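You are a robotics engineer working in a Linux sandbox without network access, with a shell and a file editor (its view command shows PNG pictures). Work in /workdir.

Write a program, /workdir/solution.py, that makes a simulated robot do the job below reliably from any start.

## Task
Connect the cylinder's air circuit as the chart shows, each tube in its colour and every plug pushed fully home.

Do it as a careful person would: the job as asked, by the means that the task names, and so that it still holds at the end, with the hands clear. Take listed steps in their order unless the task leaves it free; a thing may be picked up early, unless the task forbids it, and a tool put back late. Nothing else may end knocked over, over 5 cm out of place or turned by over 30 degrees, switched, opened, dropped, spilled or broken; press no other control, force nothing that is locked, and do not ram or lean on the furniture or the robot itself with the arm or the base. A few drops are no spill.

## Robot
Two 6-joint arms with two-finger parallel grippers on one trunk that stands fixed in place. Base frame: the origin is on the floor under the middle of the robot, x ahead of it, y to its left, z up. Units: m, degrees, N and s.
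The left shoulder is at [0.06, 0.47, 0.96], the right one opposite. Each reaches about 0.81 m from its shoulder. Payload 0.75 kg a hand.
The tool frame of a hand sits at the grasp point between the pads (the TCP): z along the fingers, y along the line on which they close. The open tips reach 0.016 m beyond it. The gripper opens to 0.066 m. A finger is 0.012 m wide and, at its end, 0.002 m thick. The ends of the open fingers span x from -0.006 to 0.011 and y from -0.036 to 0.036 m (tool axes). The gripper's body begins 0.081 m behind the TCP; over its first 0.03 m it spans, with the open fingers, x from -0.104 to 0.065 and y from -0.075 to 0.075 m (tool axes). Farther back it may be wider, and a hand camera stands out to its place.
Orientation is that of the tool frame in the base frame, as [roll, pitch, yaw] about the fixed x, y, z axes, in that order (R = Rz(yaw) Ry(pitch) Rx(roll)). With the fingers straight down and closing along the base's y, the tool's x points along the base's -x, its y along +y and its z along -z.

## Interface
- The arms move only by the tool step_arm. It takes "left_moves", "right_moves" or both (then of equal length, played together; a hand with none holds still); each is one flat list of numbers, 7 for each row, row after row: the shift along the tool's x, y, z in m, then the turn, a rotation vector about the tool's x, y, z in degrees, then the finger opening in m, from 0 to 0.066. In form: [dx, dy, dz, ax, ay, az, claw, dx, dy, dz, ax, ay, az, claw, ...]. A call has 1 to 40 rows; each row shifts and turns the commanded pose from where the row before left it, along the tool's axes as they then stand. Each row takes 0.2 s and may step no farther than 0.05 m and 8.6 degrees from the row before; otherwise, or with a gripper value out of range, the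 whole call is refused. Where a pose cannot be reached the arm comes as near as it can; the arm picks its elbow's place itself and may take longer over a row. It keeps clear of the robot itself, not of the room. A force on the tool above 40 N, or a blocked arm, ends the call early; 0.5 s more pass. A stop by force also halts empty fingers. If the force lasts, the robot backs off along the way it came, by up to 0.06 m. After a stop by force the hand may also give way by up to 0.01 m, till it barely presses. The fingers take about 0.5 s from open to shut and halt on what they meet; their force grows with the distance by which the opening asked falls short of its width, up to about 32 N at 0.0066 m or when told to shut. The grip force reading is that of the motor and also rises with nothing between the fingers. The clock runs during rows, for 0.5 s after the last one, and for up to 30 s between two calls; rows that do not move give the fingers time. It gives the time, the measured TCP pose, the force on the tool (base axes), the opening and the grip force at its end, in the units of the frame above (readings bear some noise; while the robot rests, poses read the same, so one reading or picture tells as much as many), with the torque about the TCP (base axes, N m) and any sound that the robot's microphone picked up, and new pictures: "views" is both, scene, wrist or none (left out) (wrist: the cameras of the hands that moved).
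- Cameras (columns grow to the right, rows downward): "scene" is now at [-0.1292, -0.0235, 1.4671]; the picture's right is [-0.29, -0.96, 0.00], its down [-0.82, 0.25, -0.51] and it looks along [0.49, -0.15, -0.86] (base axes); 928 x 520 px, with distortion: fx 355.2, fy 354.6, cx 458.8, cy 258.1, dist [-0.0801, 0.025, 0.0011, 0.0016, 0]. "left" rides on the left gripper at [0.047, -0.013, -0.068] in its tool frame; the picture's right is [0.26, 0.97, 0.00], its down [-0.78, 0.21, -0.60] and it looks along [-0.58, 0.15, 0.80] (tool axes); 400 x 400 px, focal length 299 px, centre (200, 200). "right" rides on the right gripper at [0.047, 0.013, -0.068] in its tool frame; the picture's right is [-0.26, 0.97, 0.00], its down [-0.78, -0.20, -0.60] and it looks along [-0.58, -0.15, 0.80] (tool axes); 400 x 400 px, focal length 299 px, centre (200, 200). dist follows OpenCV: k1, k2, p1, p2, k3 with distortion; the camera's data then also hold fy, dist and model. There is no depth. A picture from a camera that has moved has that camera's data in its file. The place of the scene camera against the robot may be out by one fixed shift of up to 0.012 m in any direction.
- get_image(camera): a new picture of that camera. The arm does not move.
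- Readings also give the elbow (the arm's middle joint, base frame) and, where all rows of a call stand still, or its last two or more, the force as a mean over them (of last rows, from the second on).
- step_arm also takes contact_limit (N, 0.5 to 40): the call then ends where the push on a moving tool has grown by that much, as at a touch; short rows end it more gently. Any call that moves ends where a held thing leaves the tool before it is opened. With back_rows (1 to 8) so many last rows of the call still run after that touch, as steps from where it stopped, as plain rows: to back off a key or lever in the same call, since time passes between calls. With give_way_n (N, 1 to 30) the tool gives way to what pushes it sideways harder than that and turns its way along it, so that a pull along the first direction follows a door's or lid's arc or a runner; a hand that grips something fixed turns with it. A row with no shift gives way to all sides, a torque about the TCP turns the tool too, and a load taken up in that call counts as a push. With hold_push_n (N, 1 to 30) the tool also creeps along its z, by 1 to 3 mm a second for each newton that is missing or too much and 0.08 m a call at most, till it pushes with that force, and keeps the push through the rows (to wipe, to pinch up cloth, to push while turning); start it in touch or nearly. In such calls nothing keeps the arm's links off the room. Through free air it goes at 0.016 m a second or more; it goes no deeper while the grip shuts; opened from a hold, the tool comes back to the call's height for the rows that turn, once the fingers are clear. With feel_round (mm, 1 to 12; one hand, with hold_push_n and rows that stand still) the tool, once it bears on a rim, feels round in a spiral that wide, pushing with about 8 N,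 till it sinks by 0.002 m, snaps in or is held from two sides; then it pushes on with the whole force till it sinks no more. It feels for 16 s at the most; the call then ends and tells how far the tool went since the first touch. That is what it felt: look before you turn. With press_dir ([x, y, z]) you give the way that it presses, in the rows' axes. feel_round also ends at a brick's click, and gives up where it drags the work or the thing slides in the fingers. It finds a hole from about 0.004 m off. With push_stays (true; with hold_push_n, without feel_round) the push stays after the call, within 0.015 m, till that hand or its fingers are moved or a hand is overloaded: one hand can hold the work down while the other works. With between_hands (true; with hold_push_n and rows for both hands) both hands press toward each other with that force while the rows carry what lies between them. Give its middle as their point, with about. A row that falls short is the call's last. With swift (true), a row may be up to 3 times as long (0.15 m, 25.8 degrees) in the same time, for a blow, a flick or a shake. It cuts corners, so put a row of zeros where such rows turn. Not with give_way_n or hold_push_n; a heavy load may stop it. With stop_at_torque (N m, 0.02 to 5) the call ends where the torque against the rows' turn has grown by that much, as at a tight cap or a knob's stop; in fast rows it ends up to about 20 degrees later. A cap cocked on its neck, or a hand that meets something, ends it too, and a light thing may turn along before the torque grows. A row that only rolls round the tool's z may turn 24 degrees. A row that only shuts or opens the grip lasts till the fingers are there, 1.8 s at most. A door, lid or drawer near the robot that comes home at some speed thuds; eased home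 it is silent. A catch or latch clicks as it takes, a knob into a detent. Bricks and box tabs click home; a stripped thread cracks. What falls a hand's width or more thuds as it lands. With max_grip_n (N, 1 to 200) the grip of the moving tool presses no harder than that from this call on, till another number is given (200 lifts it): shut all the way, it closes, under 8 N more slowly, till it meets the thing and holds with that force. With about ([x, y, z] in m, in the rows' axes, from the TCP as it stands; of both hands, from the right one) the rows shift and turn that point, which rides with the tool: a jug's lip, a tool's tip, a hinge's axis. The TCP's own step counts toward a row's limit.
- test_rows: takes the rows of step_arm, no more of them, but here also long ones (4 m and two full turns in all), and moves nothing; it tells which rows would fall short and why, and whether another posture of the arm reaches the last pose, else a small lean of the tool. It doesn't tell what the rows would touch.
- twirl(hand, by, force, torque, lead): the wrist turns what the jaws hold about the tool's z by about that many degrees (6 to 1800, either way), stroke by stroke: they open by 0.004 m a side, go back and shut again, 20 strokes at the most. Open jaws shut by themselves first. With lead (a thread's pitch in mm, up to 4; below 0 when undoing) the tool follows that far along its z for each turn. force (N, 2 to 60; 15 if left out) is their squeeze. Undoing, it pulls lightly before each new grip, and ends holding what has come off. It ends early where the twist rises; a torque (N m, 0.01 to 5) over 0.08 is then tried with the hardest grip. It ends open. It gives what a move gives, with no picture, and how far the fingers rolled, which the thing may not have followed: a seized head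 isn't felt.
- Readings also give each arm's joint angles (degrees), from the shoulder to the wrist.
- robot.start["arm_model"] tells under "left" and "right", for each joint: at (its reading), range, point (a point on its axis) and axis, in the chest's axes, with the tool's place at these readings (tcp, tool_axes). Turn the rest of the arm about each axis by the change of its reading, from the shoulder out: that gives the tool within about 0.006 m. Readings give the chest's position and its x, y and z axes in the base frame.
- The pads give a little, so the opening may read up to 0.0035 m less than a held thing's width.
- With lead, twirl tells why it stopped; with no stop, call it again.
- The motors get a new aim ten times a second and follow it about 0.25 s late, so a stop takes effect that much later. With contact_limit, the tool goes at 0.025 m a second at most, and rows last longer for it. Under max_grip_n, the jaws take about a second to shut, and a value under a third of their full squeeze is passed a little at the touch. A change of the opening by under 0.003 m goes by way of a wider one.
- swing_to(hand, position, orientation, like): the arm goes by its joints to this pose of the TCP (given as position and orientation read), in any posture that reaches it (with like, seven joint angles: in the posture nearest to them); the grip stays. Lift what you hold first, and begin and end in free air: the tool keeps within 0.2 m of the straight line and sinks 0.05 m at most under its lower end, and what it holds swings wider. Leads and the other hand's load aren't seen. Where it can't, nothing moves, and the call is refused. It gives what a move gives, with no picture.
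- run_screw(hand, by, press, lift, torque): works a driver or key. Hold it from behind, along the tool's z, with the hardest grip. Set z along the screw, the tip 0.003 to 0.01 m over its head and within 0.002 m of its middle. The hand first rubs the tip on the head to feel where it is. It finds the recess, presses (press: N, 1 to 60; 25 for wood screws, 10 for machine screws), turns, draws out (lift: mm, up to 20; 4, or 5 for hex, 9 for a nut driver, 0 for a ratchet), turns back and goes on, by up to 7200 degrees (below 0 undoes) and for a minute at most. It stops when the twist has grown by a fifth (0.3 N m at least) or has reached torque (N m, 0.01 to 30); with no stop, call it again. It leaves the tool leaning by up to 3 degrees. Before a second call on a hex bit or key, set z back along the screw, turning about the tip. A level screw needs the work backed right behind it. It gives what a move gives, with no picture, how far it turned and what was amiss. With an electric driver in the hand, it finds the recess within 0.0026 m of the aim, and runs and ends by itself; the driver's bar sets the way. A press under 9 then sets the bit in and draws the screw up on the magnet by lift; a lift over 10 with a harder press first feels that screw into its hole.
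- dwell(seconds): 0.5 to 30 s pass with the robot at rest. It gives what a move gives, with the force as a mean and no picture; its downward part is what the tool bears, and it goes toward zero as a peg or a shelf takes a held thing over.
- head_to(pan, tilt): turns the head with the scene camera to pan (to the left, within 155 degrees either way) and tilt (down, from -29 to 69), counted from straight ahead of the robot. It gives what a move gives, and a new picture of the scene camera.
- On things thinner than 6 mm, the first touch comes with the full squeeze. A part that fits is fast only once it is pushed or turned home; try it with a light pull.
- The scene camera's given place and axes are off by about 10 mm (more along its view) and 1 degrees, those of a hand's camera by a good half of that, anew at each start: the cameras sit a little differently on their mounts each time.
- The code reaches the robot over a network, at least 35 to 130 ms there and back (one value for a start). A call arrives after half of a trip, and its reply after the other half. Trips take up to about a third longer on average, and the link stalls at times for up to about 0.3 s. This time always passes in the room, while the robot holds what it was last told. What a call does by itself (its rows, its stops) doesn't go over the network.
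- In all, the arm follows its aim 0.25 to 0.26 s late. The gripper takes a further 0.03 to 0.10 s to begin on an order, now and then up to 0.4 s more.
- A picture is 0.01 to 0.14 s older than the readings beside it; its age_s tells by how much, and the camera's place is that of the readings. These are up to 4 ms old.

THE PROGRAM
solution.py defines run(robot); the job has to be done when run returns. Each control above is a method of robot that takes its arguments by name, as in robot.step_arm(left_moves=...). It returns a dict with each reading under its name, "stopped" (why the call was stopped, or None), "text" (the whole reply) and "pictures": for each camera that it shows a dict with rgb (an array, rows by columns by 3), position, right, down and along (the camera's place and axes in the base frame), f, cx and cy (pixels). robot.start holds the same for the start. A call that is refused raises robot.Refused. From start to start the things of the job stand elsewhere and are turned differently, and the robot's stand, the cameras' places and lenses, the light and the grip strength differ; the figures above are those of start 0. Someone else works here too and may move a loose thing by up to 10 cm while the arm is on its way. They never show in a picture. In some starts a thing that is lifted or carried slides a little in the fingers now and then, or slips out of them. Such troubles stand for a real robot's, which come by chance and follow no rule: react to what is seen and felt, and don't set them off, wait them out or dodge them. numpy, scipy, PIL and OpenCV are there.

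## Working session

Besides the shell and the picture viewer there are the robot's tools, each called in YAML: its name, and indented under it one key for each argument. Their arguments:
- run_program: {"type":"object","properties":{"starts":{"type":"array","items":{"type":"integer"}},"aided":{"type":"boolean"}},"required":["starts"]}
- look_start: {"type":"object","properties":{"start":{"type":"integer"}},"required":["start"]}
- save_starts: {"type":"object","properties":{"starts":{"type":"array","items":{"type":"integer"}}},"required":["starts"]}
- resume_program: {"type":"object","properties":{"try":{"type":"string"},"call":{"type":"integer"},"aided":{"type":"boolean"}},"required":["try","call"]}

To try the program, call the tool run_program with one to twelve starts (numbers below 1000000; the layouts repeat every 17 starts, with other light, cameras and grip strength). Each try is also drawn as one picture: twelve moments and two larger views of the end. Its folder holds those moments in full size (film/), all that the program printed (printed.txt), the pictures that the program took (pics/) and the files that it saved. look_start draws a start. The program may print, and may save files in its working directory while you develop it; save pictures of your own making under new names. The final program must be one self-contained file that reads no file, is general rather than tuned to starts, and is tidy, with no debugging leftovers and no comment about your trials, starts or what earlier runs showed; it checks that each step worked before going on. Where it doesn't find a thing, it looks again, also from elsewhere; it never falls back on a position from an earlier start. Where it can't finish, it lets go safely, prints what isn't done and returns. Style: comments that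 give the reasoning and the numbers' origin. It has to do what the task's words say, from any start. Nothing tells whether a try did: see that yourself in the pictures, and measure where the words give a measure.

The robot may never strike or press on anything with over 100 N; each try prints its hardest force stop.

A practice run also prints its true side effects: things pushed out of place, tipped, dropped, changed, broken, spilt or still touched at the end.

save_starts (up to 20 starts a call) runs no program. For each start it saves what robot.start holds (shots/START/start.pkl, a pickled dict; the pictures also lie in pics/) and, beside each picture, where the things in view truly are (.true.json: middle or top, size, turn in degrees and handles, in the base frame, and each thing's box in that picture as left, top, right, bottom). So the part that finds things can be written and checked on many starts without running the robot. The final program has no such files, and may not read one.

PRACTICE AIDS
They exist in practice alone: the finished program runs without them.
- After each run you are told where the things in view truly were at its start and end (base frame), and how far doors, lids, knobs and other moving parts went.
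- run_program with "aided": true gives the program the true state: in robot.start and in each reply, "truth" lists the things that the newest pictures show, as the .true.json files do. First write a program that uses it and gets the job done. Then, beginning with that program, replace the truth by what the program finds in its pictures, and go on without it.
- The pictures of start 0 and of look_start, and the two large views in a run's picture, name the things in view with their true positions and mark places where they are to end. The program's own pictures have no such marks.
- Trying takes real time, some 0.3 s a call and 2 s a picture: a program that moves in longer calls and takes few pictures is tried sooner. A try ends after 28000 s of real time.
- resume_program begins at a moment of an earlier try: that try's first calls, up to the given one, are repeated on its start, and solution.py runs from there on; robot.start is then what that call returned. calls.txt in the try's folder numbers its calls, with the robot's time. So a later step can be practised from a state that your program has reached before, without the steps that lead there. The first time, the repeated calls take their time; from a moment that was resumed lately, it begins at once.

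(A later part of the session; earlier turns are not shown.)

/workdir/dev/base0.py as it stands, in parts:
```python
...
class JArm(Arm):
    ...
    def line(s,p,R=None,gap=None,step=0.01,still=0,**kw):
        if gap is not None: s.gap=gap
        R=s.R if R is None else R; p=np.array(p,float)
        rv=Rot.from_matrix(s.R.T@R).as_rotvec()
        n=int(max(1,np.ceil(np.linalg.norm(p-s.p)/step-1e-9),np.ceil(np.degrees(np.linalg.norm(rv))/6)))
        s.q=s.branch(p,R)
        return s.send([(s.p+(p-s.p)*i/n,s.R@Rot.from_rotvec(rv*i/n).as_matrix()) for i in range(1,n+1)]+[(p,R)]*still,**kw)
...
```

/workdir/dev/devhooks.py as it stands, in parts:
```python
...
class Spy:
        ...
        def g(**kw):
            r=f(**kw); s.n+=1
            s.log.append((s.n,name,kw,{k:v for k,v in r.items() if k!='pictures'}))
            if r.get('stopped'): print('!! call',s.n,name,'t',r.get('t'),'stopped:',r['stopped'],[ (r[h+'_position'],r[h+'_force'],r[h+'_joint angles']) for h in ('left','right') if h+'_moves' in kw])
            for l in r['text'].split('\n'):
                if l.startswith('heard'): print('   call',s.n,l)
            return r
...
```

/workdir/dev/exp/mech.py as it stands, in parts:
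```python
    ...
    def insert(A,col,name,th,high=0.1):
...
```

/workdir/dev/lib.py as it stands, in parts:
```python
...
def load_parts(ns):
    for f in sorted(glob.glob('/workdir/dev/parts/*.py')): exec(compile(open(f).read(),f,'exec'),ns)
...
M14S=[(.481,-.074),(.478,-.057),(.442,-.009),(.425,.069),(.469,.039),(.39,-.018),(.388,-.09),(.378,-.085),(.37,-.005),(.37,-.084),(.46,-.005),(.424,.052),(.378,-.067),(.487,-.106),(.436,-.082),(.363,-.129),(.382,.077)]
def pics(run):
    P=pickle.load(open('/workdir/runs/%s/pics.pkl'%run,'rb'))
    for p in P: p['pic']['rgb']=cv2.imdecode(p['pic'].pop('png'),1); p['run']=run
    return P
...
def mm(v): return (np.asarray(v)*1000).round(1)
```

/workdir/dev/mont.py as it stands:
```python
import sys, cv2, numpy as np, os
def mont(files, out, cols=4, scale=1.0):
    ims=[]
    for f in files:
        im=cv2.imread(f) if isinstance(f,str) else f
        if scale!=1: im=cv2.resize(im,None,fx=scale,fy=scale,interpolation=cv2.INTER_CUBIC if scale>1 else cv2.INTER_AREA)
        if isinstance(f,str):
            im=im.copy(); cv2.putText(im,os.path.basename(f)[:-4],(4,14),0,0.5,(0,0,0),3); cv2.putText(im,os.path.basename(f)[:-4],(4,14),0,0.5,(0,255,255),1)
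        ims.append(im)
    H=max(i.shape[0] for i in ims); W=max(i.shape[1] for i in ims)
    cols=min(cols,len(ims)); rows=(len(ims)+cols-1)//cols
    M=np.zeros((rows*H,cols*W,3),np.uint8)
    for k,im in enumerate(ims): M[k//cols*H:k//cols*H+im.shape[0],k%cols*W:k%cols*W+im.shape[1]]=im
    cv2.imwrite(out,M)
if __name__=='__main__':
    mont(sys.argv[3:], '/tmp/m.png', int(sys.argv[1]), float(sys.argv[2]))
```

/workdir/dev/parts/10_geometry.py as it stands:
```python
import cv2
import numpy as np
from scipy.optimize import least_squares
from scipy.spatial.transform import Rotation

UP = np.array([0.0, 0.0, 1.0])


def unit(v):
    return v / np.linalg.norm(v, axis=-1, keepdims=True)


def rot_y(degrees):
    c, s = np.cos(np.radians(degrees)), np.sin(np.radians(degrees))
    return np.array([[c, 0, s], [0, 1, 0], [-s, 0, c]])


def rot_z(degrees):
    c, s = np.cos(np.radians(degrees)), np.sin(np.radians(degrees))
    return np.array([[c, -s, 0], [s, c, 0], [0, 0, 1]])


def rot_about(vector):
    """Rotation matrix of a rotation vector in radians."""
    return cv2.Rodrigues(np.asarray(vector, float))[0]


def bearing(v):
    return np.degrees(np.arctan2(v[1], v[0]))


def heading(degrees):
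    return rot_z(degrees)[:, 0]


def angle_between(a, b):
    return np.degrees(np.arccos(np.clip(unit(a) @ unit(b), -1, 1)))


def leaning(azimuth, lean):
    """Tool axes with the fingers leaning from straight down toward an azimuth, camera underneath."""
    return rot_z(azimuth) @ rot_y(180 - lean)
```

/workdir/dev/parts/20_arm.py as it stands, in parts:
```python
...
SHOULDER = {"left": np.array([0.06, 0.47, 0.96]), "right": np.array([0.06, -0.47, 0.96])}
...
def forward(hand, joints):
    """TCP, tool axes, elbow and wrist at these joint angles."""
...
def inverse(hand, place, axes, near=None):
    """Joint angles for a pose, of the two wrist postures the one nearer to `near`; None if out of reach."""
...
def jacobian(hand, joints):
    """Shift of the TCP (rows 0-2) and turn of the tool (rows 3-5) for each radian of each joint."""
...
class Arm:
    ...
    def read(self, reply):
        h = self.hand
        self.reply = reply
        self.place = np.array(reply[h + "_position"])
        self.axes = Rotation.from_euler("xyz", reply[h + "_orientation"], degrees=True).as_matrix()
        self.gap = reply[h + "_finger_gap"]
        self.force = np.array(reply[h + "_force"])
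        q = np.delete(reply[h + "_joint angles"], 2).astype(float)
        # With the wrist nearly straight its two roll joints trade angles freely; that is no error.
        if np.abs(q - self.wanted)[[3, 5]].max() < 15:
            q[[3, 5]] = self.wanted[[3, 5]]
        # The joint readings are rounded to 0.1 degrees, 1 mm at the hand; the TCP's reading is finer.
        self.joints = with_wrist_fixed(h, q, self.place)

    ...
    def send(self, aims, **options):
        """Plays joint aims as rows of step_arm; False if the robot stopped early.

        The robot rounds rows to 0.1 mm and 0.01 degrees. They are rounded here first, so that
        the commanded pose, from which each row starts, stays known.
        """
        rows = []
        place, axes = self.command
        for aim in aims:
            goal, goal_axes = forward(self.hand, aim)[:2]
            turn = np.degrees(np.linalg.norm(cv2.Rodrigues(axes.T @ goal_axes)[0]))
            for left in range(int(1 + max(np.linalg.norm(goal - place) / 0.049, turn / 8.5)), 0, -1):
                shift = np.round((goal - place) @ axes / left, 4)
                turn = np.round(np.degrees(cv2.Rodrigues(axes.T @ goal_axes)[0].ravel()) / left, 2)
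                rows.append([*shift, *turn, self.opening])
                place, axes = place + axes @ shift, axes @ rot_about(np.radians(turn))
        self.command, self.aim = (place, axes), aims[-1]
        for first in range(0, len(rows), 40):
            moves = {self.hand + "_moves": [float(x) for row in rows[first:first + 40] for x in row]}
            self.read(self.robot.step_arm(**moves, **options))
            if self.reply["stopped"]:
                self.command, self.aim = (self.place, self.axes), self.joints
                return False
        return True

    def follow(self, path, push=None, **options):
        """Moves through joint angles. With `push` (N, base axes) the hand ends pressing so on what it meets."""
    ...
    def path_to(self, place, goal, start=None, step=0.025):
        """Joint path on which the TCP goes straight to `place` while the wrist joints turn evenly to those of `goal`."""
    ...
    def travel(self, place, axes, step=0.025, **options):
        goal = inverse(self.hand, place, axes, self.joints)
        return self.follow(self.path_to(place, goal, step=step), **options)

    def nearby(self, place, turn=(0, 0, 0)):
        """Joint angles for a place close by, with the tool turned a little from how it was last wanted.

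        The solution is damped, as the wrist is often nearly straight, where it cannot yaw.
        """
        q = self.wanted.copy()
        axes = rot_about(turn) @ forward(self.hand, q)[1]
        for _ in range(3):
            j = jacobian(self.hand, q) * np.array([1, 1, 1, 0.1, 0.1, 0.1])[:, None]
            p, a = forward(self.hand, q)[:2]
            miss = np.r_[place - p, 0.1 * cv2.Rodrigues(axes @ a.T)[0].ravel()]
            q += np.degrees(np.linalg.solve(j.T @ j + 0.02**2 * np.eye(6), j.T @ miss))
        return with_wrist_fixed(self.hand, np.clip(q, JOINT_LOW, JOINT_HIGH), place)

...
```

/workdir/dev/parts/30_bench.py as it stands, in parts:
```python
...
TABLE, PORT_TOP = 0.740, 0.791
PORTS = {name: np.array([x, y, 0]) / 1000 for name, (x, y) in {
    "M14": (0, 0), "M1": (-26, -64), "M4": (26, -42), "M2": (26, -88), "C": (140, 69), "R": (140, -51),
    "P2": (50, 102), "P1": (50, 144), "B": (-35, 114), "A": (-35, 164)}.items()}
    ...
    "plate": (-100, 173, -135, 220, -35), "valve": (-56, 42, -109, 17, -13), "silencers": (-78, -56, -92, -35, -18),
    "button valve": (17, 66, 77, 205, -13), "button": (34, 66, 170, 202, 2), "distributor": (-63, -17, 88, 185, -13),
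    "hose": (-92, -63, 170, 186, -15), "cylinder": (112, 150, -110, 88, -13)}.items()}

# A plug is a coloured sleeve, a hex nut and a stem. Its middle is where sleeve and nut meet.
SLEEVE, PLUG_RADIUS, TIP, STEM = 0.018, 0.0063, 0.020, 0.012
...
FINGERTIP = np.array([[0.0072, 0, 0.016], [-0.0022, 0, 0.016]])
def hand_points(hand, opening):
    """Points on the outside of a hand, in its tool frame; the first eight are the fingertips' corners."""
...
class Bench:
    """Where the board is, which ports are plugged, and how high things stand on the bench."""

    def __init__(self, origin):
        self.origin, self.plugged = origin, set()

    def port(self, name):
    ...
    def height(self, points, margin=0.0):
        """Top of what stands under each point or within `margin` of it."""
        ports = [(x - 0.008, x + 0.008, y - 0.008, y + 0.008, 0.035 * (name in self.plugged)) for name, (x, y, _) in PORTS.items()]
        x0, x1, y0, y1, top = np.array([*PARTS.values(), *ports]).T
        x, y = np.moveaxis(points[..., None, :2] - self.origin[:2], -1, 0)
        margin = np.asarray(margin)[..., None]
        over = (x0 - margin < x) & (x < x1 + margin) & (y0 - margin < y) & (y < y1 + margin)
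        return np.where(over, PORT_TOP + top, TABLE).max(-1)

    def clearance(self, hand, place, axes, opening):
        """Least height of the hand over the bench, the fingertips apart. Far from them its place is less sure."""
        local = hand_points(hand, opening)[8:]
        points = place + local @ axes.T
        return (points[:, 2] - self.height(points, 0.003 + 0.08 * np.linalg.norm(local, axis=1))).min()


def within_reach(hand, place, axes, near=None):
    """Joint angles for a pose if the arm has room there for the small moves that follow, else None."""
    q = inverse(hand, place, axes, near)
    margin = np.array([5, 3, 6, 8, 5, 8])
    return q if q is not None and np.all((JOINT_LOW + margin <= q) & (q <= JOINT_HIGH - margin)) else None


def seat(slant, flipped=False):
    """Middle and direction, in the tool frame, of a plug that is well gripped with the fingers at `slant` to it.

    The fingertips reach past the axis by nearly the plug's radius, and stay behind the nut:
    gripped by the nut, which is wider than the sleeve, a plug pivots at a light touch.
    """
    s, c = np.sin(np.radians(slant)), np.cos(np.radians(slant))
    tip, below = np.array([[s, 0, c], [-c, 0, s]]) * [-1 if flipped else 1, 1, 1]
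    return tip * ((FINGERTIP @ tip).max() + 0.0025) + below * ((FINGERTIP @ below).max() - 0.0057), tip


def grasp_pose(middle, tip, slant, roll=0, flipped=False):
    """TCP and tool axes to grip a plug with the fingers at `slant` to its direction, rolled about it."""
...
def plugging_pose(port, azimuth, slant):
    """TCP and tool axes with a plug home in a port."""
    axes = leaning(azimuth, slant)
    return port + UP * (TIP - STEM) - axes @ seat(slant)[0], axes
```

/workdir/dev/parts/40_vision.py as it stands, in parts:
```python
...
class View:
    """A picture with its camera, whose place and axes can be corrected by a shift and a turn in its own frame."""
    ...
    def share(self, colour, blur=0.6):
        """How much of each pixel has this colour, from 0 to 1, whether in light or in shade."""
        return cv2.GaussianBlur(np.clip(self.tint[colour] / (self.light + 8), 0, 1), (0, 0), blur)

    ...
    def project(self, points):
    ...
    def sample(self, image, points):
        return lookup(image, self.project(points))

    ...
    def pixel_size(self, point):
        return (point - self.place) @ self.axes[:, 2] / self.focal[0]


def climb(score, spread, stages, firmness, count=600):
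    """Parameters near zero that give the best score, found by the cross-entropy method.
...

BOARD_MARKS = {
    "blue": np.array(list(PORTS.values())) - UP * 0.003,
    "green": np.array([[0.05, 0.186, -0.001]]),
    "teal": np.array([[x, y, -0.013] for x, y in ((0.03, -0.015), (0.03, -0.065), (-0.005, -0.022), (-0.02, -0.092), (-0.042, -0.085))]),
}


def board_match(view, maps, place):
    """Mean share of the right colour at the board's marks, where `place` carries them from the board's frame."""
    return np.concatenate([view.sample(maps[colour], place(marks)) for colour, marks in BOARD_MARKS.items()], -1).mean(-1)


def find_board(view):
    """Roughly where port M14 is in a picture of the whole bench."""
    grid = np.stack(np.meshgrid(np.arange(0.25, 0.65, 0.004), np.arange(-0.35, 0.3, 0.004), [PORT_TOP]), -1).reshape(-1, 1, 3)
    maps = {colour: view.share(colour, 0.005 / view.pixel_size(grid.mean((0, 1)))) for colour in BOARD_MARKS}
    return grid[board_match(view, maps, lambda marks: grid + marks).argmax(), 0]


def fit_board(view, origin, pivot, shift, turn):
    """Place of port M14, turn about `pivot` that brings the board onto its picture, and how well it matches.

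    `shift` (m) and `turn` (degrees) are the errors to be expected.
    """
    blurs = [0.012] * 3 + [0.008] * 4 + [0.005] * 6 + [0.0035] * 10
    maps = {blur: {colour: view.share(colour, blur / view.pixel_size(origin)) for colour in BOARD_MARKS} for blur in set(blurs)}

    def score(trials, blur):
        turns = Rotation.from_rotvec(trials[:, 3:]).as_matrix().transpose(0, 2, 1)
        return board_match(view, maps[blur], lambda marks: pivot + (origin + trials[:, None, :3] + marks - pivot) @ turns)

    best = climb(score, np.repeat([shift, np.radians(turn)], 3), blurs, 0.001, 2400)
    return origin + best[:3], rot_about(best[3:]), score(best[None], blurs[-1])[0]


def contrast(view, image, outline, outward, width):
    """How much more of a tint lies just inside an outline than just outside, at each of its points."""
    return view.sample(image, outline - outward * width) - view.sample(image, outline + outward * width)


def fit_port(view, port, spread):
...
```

View /tmp/m.png

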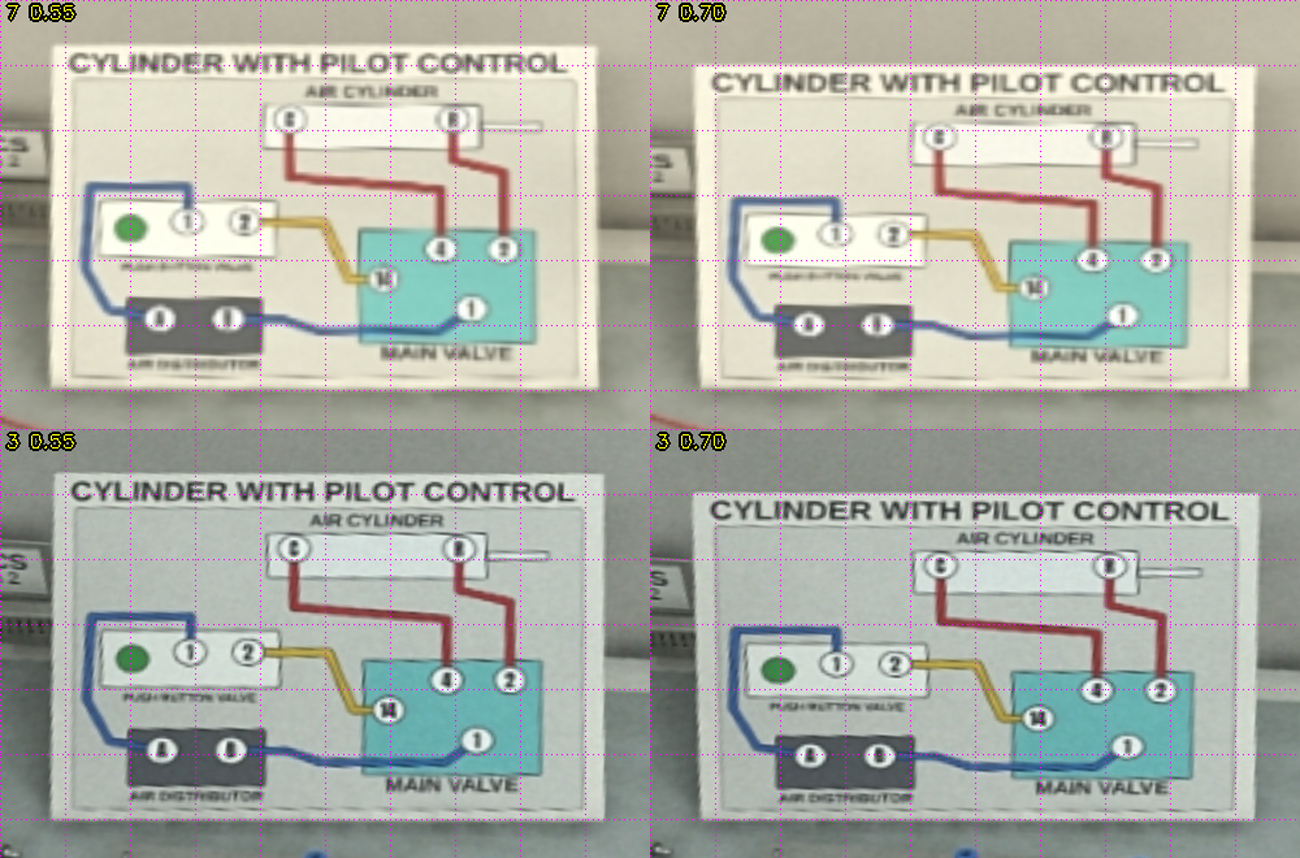

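```bash
cd /workdir/dev; python3 - <<'E'
s=open('parts/20_arm.py').read()
s=s.replace('''        self.reply = reply
        self.place = np.array(reply[h + "_position"])
''','''        self.reply = reply
        self.place = np.array(reply[h + "_position"])
''')
s=s.replace('''            if self.reply["stopped"]:
                self.command, self.aim = (self.place, self.axes), self.joints
                return False
        return True
''','''            if self.reply["stopped"] or "out of reach" in self.reply["text"]:
                self.rest()
                return False
        return True

    def rest(self):
        """After a move that the robot ended by itself, its command is where the hand is."""
        self.wanted = np.delete(self.reply[self.hand + "_joint angles"], 2).astype(float)
        self.command, self.aim = (self.place, self.axes), self.joints

    def swing(self, joints):
        """Goes to these joint angles by an absolute command, which also clears what error the rows have summed up."""
        place, axes = forward(self.hand, joints + self.bias)[:2]
        orientation = Rotation.from_matrix(axes).as_euler("xyz", degrees=True)
        self.wanted = joints
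        self.read(self.robot.swing_to(hand=self.hand, position=place.tolist(), orientation=orientation.tolist(),
                                      like=np.insert(joints, 2, 0).tolist()))
        self.command, self.aim = (place, axes), joints + self.bias
''')
s=s.replace('''        goal = inverse(self.hand, place, axes, self.joints)
        return self.follow(self.path_to(place, goal, step=step), **options)
''','''        goal = inverse(self.hand, place, axes, self.joints)
        return goal is not None and self.follow(self.path_to(place, goal, step=step), **options)
''')
s=s.replace('''        The solution is damped, as the wrist is often nearly straight, where it cannot yaw.
        """
        q = self.wanted.copy()
''','''        The solution is damped and cares little for yaw, as the wrist is often nearly straight, where it cannot yaw.
        """
        q, weights = self.wanted.copy(), np.array([1, 1, 1, 0.1, 0.1, 0.02])
''').replace("j = jacobian(self.hand, q) * np.array([1, 1, 1, 0.1, 0.1, 0.1])[:, None]","j = jacobian(self.hand, q) * weights[:, None]").replace("miss = np.r_[place - p, 0.1 * cv2.Rodrigues(axes @ a.T)[0].ravel()]","miss = np.r_[place - p, cv2.Rodrigues(axes @ a.T)[0].ravel()] * weights")
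open('parts/20_arm.py','w').write(s)

s=open('parts/30_bench.py').read()
s=s.replace('''"button": (34, 66, 170, 202, 2)''','''"button": (34, 66, 170, 202, 10)''')
s=s.replace('''# A plug is a coloured sleeve''','''# The chart is 0.42 m wide and leans back by 30 degrees.
CHART_HALF_WIDTH, CHART_LEAN = 0.21, 0.57

# A plug is a coloured sleeve''')
s=s.replace('''    def __init__(self, origin):
        self.origin, self.plugged = origin, set()
''','''    def __init__(self, origin, chart, chart_yaw):
        self.origin, self.chart, self.chart_axes, self.plugged = origin, chart, rot_z(chart_yaw), set()
''')
s=s.replace('''        return np.where(over, PORT_TOP + top, TABLE).max(-1)
''','''        behind, along, _ = np.moveaxis((points - self.chart) @ self.chart_axes, -1, 0)
        chart = TABLE + (behind + margin[..., 0] + 0.01) / CHART_LEAN * (np.abs(along) < CHART_HALF_WIDTH + margin[..., 0] + 0.01)
        return np.maximum(np.where(over, PORT_TOP + top, TABLE).max(-1), chart)
''')
s=s.replace("(FINGERTIP @ tip).max() + 0.0025","(FINGERTIP @ tip).max() + 0.003")
open('parts/30_bench.py','w').write(s)

s=open('parts/40_vision.py').read()
i=s.index('BOARD_MARKS = {'); j=s.index('def contrast(')
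s=s[:i]+'''BOARD_MARKS = {
    "blue": np.array(list(PORTS.values())) - UP * 0.003,
    "green": np.array([[0.05, 0.186, -0.001]]),
    "teal": np.array([[x, y, -0.013] for x, y in ((0.03, -0.015), (0.03, -0.065), (-0.005, -0.022), (-0.02, -0.092), (-0.042, -0.085))]),
}
# Coloured spots of the chart's drawing, in mm to the left of the middle of its foot and above it.
CHART_MARKS = {colour: np.array([(h * CHART_LEAN, y, h) for y, h in spots]) / 1000 for colour, spots in {
    "green": [(150, 123)], "teal": [(-58, 63), (-142, 60), (-113, 86)], "yellow": [(23, 127), (-9, 104)],
    "blue": [(142, 155), (183, 121), (42, 53), (-42, 43)], "red": [(27, 179), (-31, 158), (-89, 136), (-138, 144)]}.items()}


def marks_match(view, maps, marks, place):
    """Mean share of the right colour at a thing's marks, where `place` carries them from the thing's frame."""
    return np.concatenate([view.sample(maps[colour], place(spots)) for colour, spots in marks.items()], -1).mean(-1)


def find_marked(view, marks, xs, ys, height, yaws):
    """Match, place and yaw of the thing with these marks, searched for all over the ranges `xs` and `ys`."""
    grid = np.stack(np.meshgrid(np.arange(*xs, 0.004), np.arange(*ys, 0.004), [height]), -1).reshape(-1, 1, 3)
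    maps = {colour: view.share(colour, 0.005 / view.pixel_size(grid.mean((0, 1)))) for colour in marks}
    match = np.array([marks_match(view, maps, marks, lambda spots: grid + spots @ rot_z(yaw).T) for yaw in yaws])
    i, j = np.unravel_index(match.argmax(), match.shape)
    return match[i, j], grid[j, 0], yaws[i]


def fit_board(view, origin, pivot, shift, turn):
    """Place of port M14, turn about `pivot` that brings the board onto its picture, and how well it matches.

    `shift` (m) and `turn` (degrees) are the errors to be expected.
    """
    blurs = [0.012] * 3 + [0.008] * 4 + [0.005] * 6 + [0.0035] * 10
    maps = {blur: {colour: view.share(colour, blur / view.pixel_size(origin)) for colour in BOARD_MARKS} for blur in set(blurs)}

    def score(trials, blur):
        turns = Rotation.from_rotvec(trials[:, 3:]).as_matrix().transpose(0, 2, 1)
        return marks_match(view, maps[blur], BOARD_MARKS, lambda spots: pivot + (origin + trials[:, None, :3] + spots - pivot) @ turns)

    best = climb(score, np.repeat([shift, np.radians(turn)], 3), blurs, 0.001, 2400)
    return origin + best[:3], rot_about(best[3:]), score(best[None], blurs[-1])[0]


'''+s[j:]
s+='''

def gaps_along_tube(view, colour, start, ends):
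    """For each of `ends`, the widest break in pixels on the best way to it from `start` along this colour."""
    distance = cv2.distanceTransform((view.share(colour, 0.4) < 0.17).astype(np.uint8), cv2.DIST_L2, 5)
    columns, rows = np.clip(np.round(view.project(np.array([start, *ends]))), 0, np.array(distance.shape[::-1]) - 1).astype(int).T
    gaps = np.zeros(len(ends))
    for reach in range(1, 16):
        parts = cv2.connectedComponents((distance <= reach).astype(np.uint8))[1][rows, columns]
        gaps += 2 * ((parts[1:] != parts[0]) | (parts[0] == 0))
    return gaps


'''
open('parts/40_vision.py','w').write(s)
E
cat > parts/35_plan.py <<'E'
Plug = namedtuple("Plug", "middle tip")
Grasp = namedtuple("Grasp", "cost hand slant swing roll flipped")

# The fingers' slant to a plug, in degrees, the best first. At the port it is also their lean from upright.
# Below 50 the gripper's motor meets the table at the grasp; above 66 the camera no longer sees the port.
PLUGGING_SLANTS = (55, 52, 58, 61, 64, 66)
GRASP_OPENING = 0.026


def approach(bench, hand, name, slant):
    """Azimuth from which this hand has room to push a plug into a port at this slant, or None."""
    port = bench.port(name)
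    straight = bearing(port - SHOULDER[hand])
    for azimuth in straight + np.array([0, -6, 6, -12, 12, -18, 18]):
        place, axes = plugging_pose(port, azimuth, slant)
        if all(within_reach(hand, place + UP * h, axes) is not None for h in (0, 0.06)) and bench.clearance(hand, place, axes, GRASP_OPENING) > 0.006:
            return azimuth
    return None


def can_grasp(bench, hand, plug, slant, roll, flipped):
    place, axes = grasp_pose(*plug, slant, roll, flipped)
    if any(within_reach(hand, place + UP * h, axes) is None for h in (0, 0.07)):
        return False
    fingertips = place + hand_points(hand, GRASP_OPENING)[:8] @ axes.T
    return (fingertips[:, 2] - bench.height(fingertips, 0.002)).min() > -0.004 and bench.clearance(hand, place, axes, GRASP_OPENING) > 0.006


def best_grasp(bench, plug, ways, rolls=(0, -8, 8)):
    """The most forgiving grasp that is in reach and clear, or None. `ways` lists (cost, hand, slant, flipped).

    `swing` is how far the hand is turned off the plug's direction; the closing pads bring the plug into line.
    """
    choices = [Grasp(cost + (swing / 12) ** 2 + abs(roll) / 5, hand, slant, swing, roll, flipped)
               for cost, hand, slant, flipped in ways for swing in (0, -10, 10, -20, 20, -28, 28) for roll in rolls]
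    return next((g for g in sorted(choices)
                 if can_grasp(bench, g.hand, Plug(plug.middle, rot_z(g.swing) @ plug.tip), g.slant, g.roll, g.flipped)), None)


def plugging_ways(bench, name):
    """The ways to hold a plug in which it can go straight on into this port."""
    return [(abs(slant - 55) / 5, hand, slant, False) for hand in SHOULDER for slant in PLUGGING_SLANTS
            if approach(bench, hand, name, slant) is not None]


# Any way to hold a plug that is only to be laid somewhere better.
CARRYING_WAYS = [(abs(slant - 90) / 15, hand, slant, flipped) for hand in SHOULDER for slant in (90, 75, 105, 60, 120)
                 for flipped in (False, True) if (slant >= 90) == flipped or slant in (90, 75, 105)]


def is_open_table(bench, point):
    """The bench's top reaches 0.23 m in front of port M14 and some 0.5 m to either side."""
    x, y, _ = point - bench.origin
    return x > -0.2 and abs(y - 0.04) < 0.46 and bench.height(point, 0.03) <= TABLE


def tail_sites(bench, anchor, ways, distance):
    """Where, at this distance from port `anchor` and pointing away from it, a plug is well grasped in one of these ways.

    Gives (cost, plug), the best first. A site counts by its neighbours too, as a tail only lands near where it is aimed.
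    """
    plugs = [Plug(bench.port(anchor) * [1, 1, 0] + heading(a) * distance + UP * (TABLE + PLUG_RADIUS), heading(a)) for a in range(0, 360, 10)]
    grasps = [is_open_table(bench, plug.middle) and best_grasp(bench, plug, ways, (0,)) for plug in plugs]
    costs = np.array([grasp.cost if grasp else 10 for grasp in grasps])
    costs = (np.roll(costs, 1) + 2 * costs + np.roll(costs, -1)) / 4
    return [(costs[i], plugs[i]) for i in np.argsort(costs) if grasps[i]]


E
sed -i '1i from collections import namedtuple\n' parts/10_geometry.py
cat > /tmp/t9.py <<'E'
import sys,time; sys.path.insert(0,'/workdir/dev')
from lib import *; load_parts(globals())
for s in (0,3,7,13,15,16):
    p=pics('015_start%d'%s)[0]; v=View(p['pic']); t0=time.time()
    q,o,_=find_marked(v,BOARD_MARKS,(0.25,0.65),(-0.35,0.3),PORT_TOP,[0]); o,Rr,q2=fit_board(v,o,v.place,0.008,0.8); v.axes=Rr.T@v.axes; v.place=v.place+UP*(PORT_TOP-o[2]); o[2]=PORT_TOP
    qc,c,yaw=find_marked(v,CHART_MARKS,o[0]+np.array([0.15,0.35]),o[1]+np.array([-0.3,0.3]),TABLE,range(-10,11,2))
    print(s,'%.2f %.2f %.2f'%(q,q2,qc),mm(c-o),yaw,'%.1f'%(time.time()-t0))
    B=Bench(np.array([*M14S[s],PORT_TOP]),c-o+[*M14S[s],PORT_TOP],yaw)
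    for col,a,b in [("red", "C", "M4"),("red", "R", "M2"), ("yellow", "M14", "P2"), ("blue", "P1", "A"), ("blue", "M1", "B")]:
        f=lambda W:' '.join(h[0]+str(max([w[2] for w in W if w[1]==h])) for h in SHOULDER if any(w[1]==h for w in W))
        W1=plugging_ways(B,a); B.plugged.add(a); W=plugging_ways(B,b); t0=time.time()
        S=tail_sites(B,a,W,0.23); print('   ',a,f(W1),b,f(W),' '.join('%d:%.1f'%(round(bearing(p.tip)),c) for c,p in S[:7]),'%.1fs'%(time.time()-t0)); B.plugged.add(b)
E
python3 /tmp/t9.py
```

```text
0 0.58 0.71 0.39 [242.   0. -51.] -8 0.3
    C l58 r66 M4 l66 r66  0.1s
    R r66 M2 r66 -120:1.2 -130:1.2 -110:1.4 -100:2.2 -140:2.3 -90:3.8 -150:5.5 0.0s
    M14 l66 r66 P2 l58 r64 -130:1.8 -140:1.8 140:1.9 -120:2.0 -110:2.3 -100:2.5 -90:3.0 0.1s
    P1 l58 A l66 r66 170:1.2 180:1.2 160:1.2 -170:1.3 150:1.4 -160:1.8 140:1.8 0.2s
    M1 l66 r66 B l66 r66 -100:1.2 -120:1.2 -110:1.2 -90:1.4 -80:1.7 -70:1.9 -60:1.9 0.1s
3 0.65 0.75 0.43 [238.  76. -51.] 6 0.3
    C l58 M4 l66 r66 100:1.0 90:2.6 110:4.0 0.1s
    R l64 r66 M2 l64 r66 -130:1.9 -120:2.3 -140:2.9 -110:3.1 -100:4.8 -150:6.0 -90:7.3 0.1s
    M14 l66 r66 P2 l58 -140:5.4 140:5.6 -130:5.6 -120:5.9 -150:6.6 130:6.6 150:6.9 0.1s
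    P1 l58 A l66 170:1.2 180:1.2 160:1.2 -170:1.3 150:1.4 -160:1.6 140:1.8 0.1s
    M1 l66 r66 B l66 r66 -100:1.2 -120:1.2 -110:1.2 -90:1.4 -80:1.7 -70:1.9 -60:1.9 0.1s
7 0.63 0.71 0.39 [254. 112. -51.] 4 0.3
    C l58 r66 M4 l66 r64 100:1.8 90:3.7 110:4.2 -70:7.0 0.1s
    R r66 M2 r66 -80:1.2 -110:1.2 -120:1.2 -90:1.2 -100:1.2 -70:1.2 -130:1.2 0.1s
    M14 l66 r66 P2 l64 r64 140:1.2 -140:1.8 -130:1.8 -120:2.0 -110:2.3 -100:2.5 -90:3.0 0.2s
    P1 l58 A l66 r66 170:1.2 180:1.2 160:1.2 -170:1.3 150:1.4 -160:1.6 60:1.8 0.1s
    M1 l66 r66 B r66 -100:1.2 -120:1.2 -110:1.2 -90:1.4 -80:1.7 -70:1.9 -60:1.9 0.1s
13 0.59 0.70 0.40 [286.  60. -51.] 0 0.4
    C r66 M4 r66  0.0s
    R r66 M2 r66 -120:1.2 -130:1.2 -110:1.3 -100:1.9 -140:2.3 -90:3.3 -150:5.5 0.1s
    M14 l66 r66 P2 l58 r64 140:1.2 -140:1.8 -130:1.8 -120:2.0 -110:2.3 -100:2.5 -90:3.0 0.2s
    P1 l58 A l66 r66 170:1.2 160:1.2 180:1.3 150:1.4 -170:1.8 140:1.8 -160:2.1 0.2s
    M1 r66 B l66 r66 -100:1.2 -120:1.2 -110:1.2 -90:1.4 -80:1.7 -70:1.9 -60:1.9 0.2s
15 0.61 0.70 0.41 [222. 116. -51.] 6 0.4
    C l58 r66 M4 l66 r64 100:3.1 110:4.6 90:5.4 -70:5.9 0.1s
    R r66 M2 r66 -60:0.9 -70:1.1 -90:1.2 -100:1.2 -80:1.2 -130:1.2 -120:1.2 0.1s
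    M14 l66 r66 P2 l64 r64 140:1.2 -140:1.8 -130:1.8 -120:2.0 -110:2.3 -100:2.5 -90:3.0 0.2s
    P1 l58 A l66 r66 170:1.2 180:1.2 160:1.2 -170:1.3 150:1.4 -160:1.6 140:1.8 0.1s
    M1 l66 r66 B r66 -100:1.2 -120:1.2 -110:1.2 -90:1.4 -80:1.7 -70:1.9 -60:1.9 0.1s
16 0.65 0.73 0.44 [238. 116. -51.] 8 0.4
    C l58 M4 l66 r66 100:1.0 90:2.6 110:4.0 0.0s
    R l64 r66 M2 r66 -120:1.2 -130:1.2 -110:1.3 -100:1.8 -140:2.3 -90:2.8 -80:5.4 0.0s
    M14 l66 r66 P2 l58 -140:5.4 140:5.6 -130:5.6 -120:5.9 -150:6.6 130:6.6 150:6.9 0.1s
    P1 l58 A l66 170:1.2 180:1.2 160:1.2 -170:1.3 150:1.4 -160:1.6 140:1.8 0.1s
    M1 l66 r66 B l66 r66 -100:1.2 -120:1.2 -110:1.2 -90:1.4 -80:1.7 -70:1.9 -60:1.9 0.1s
```

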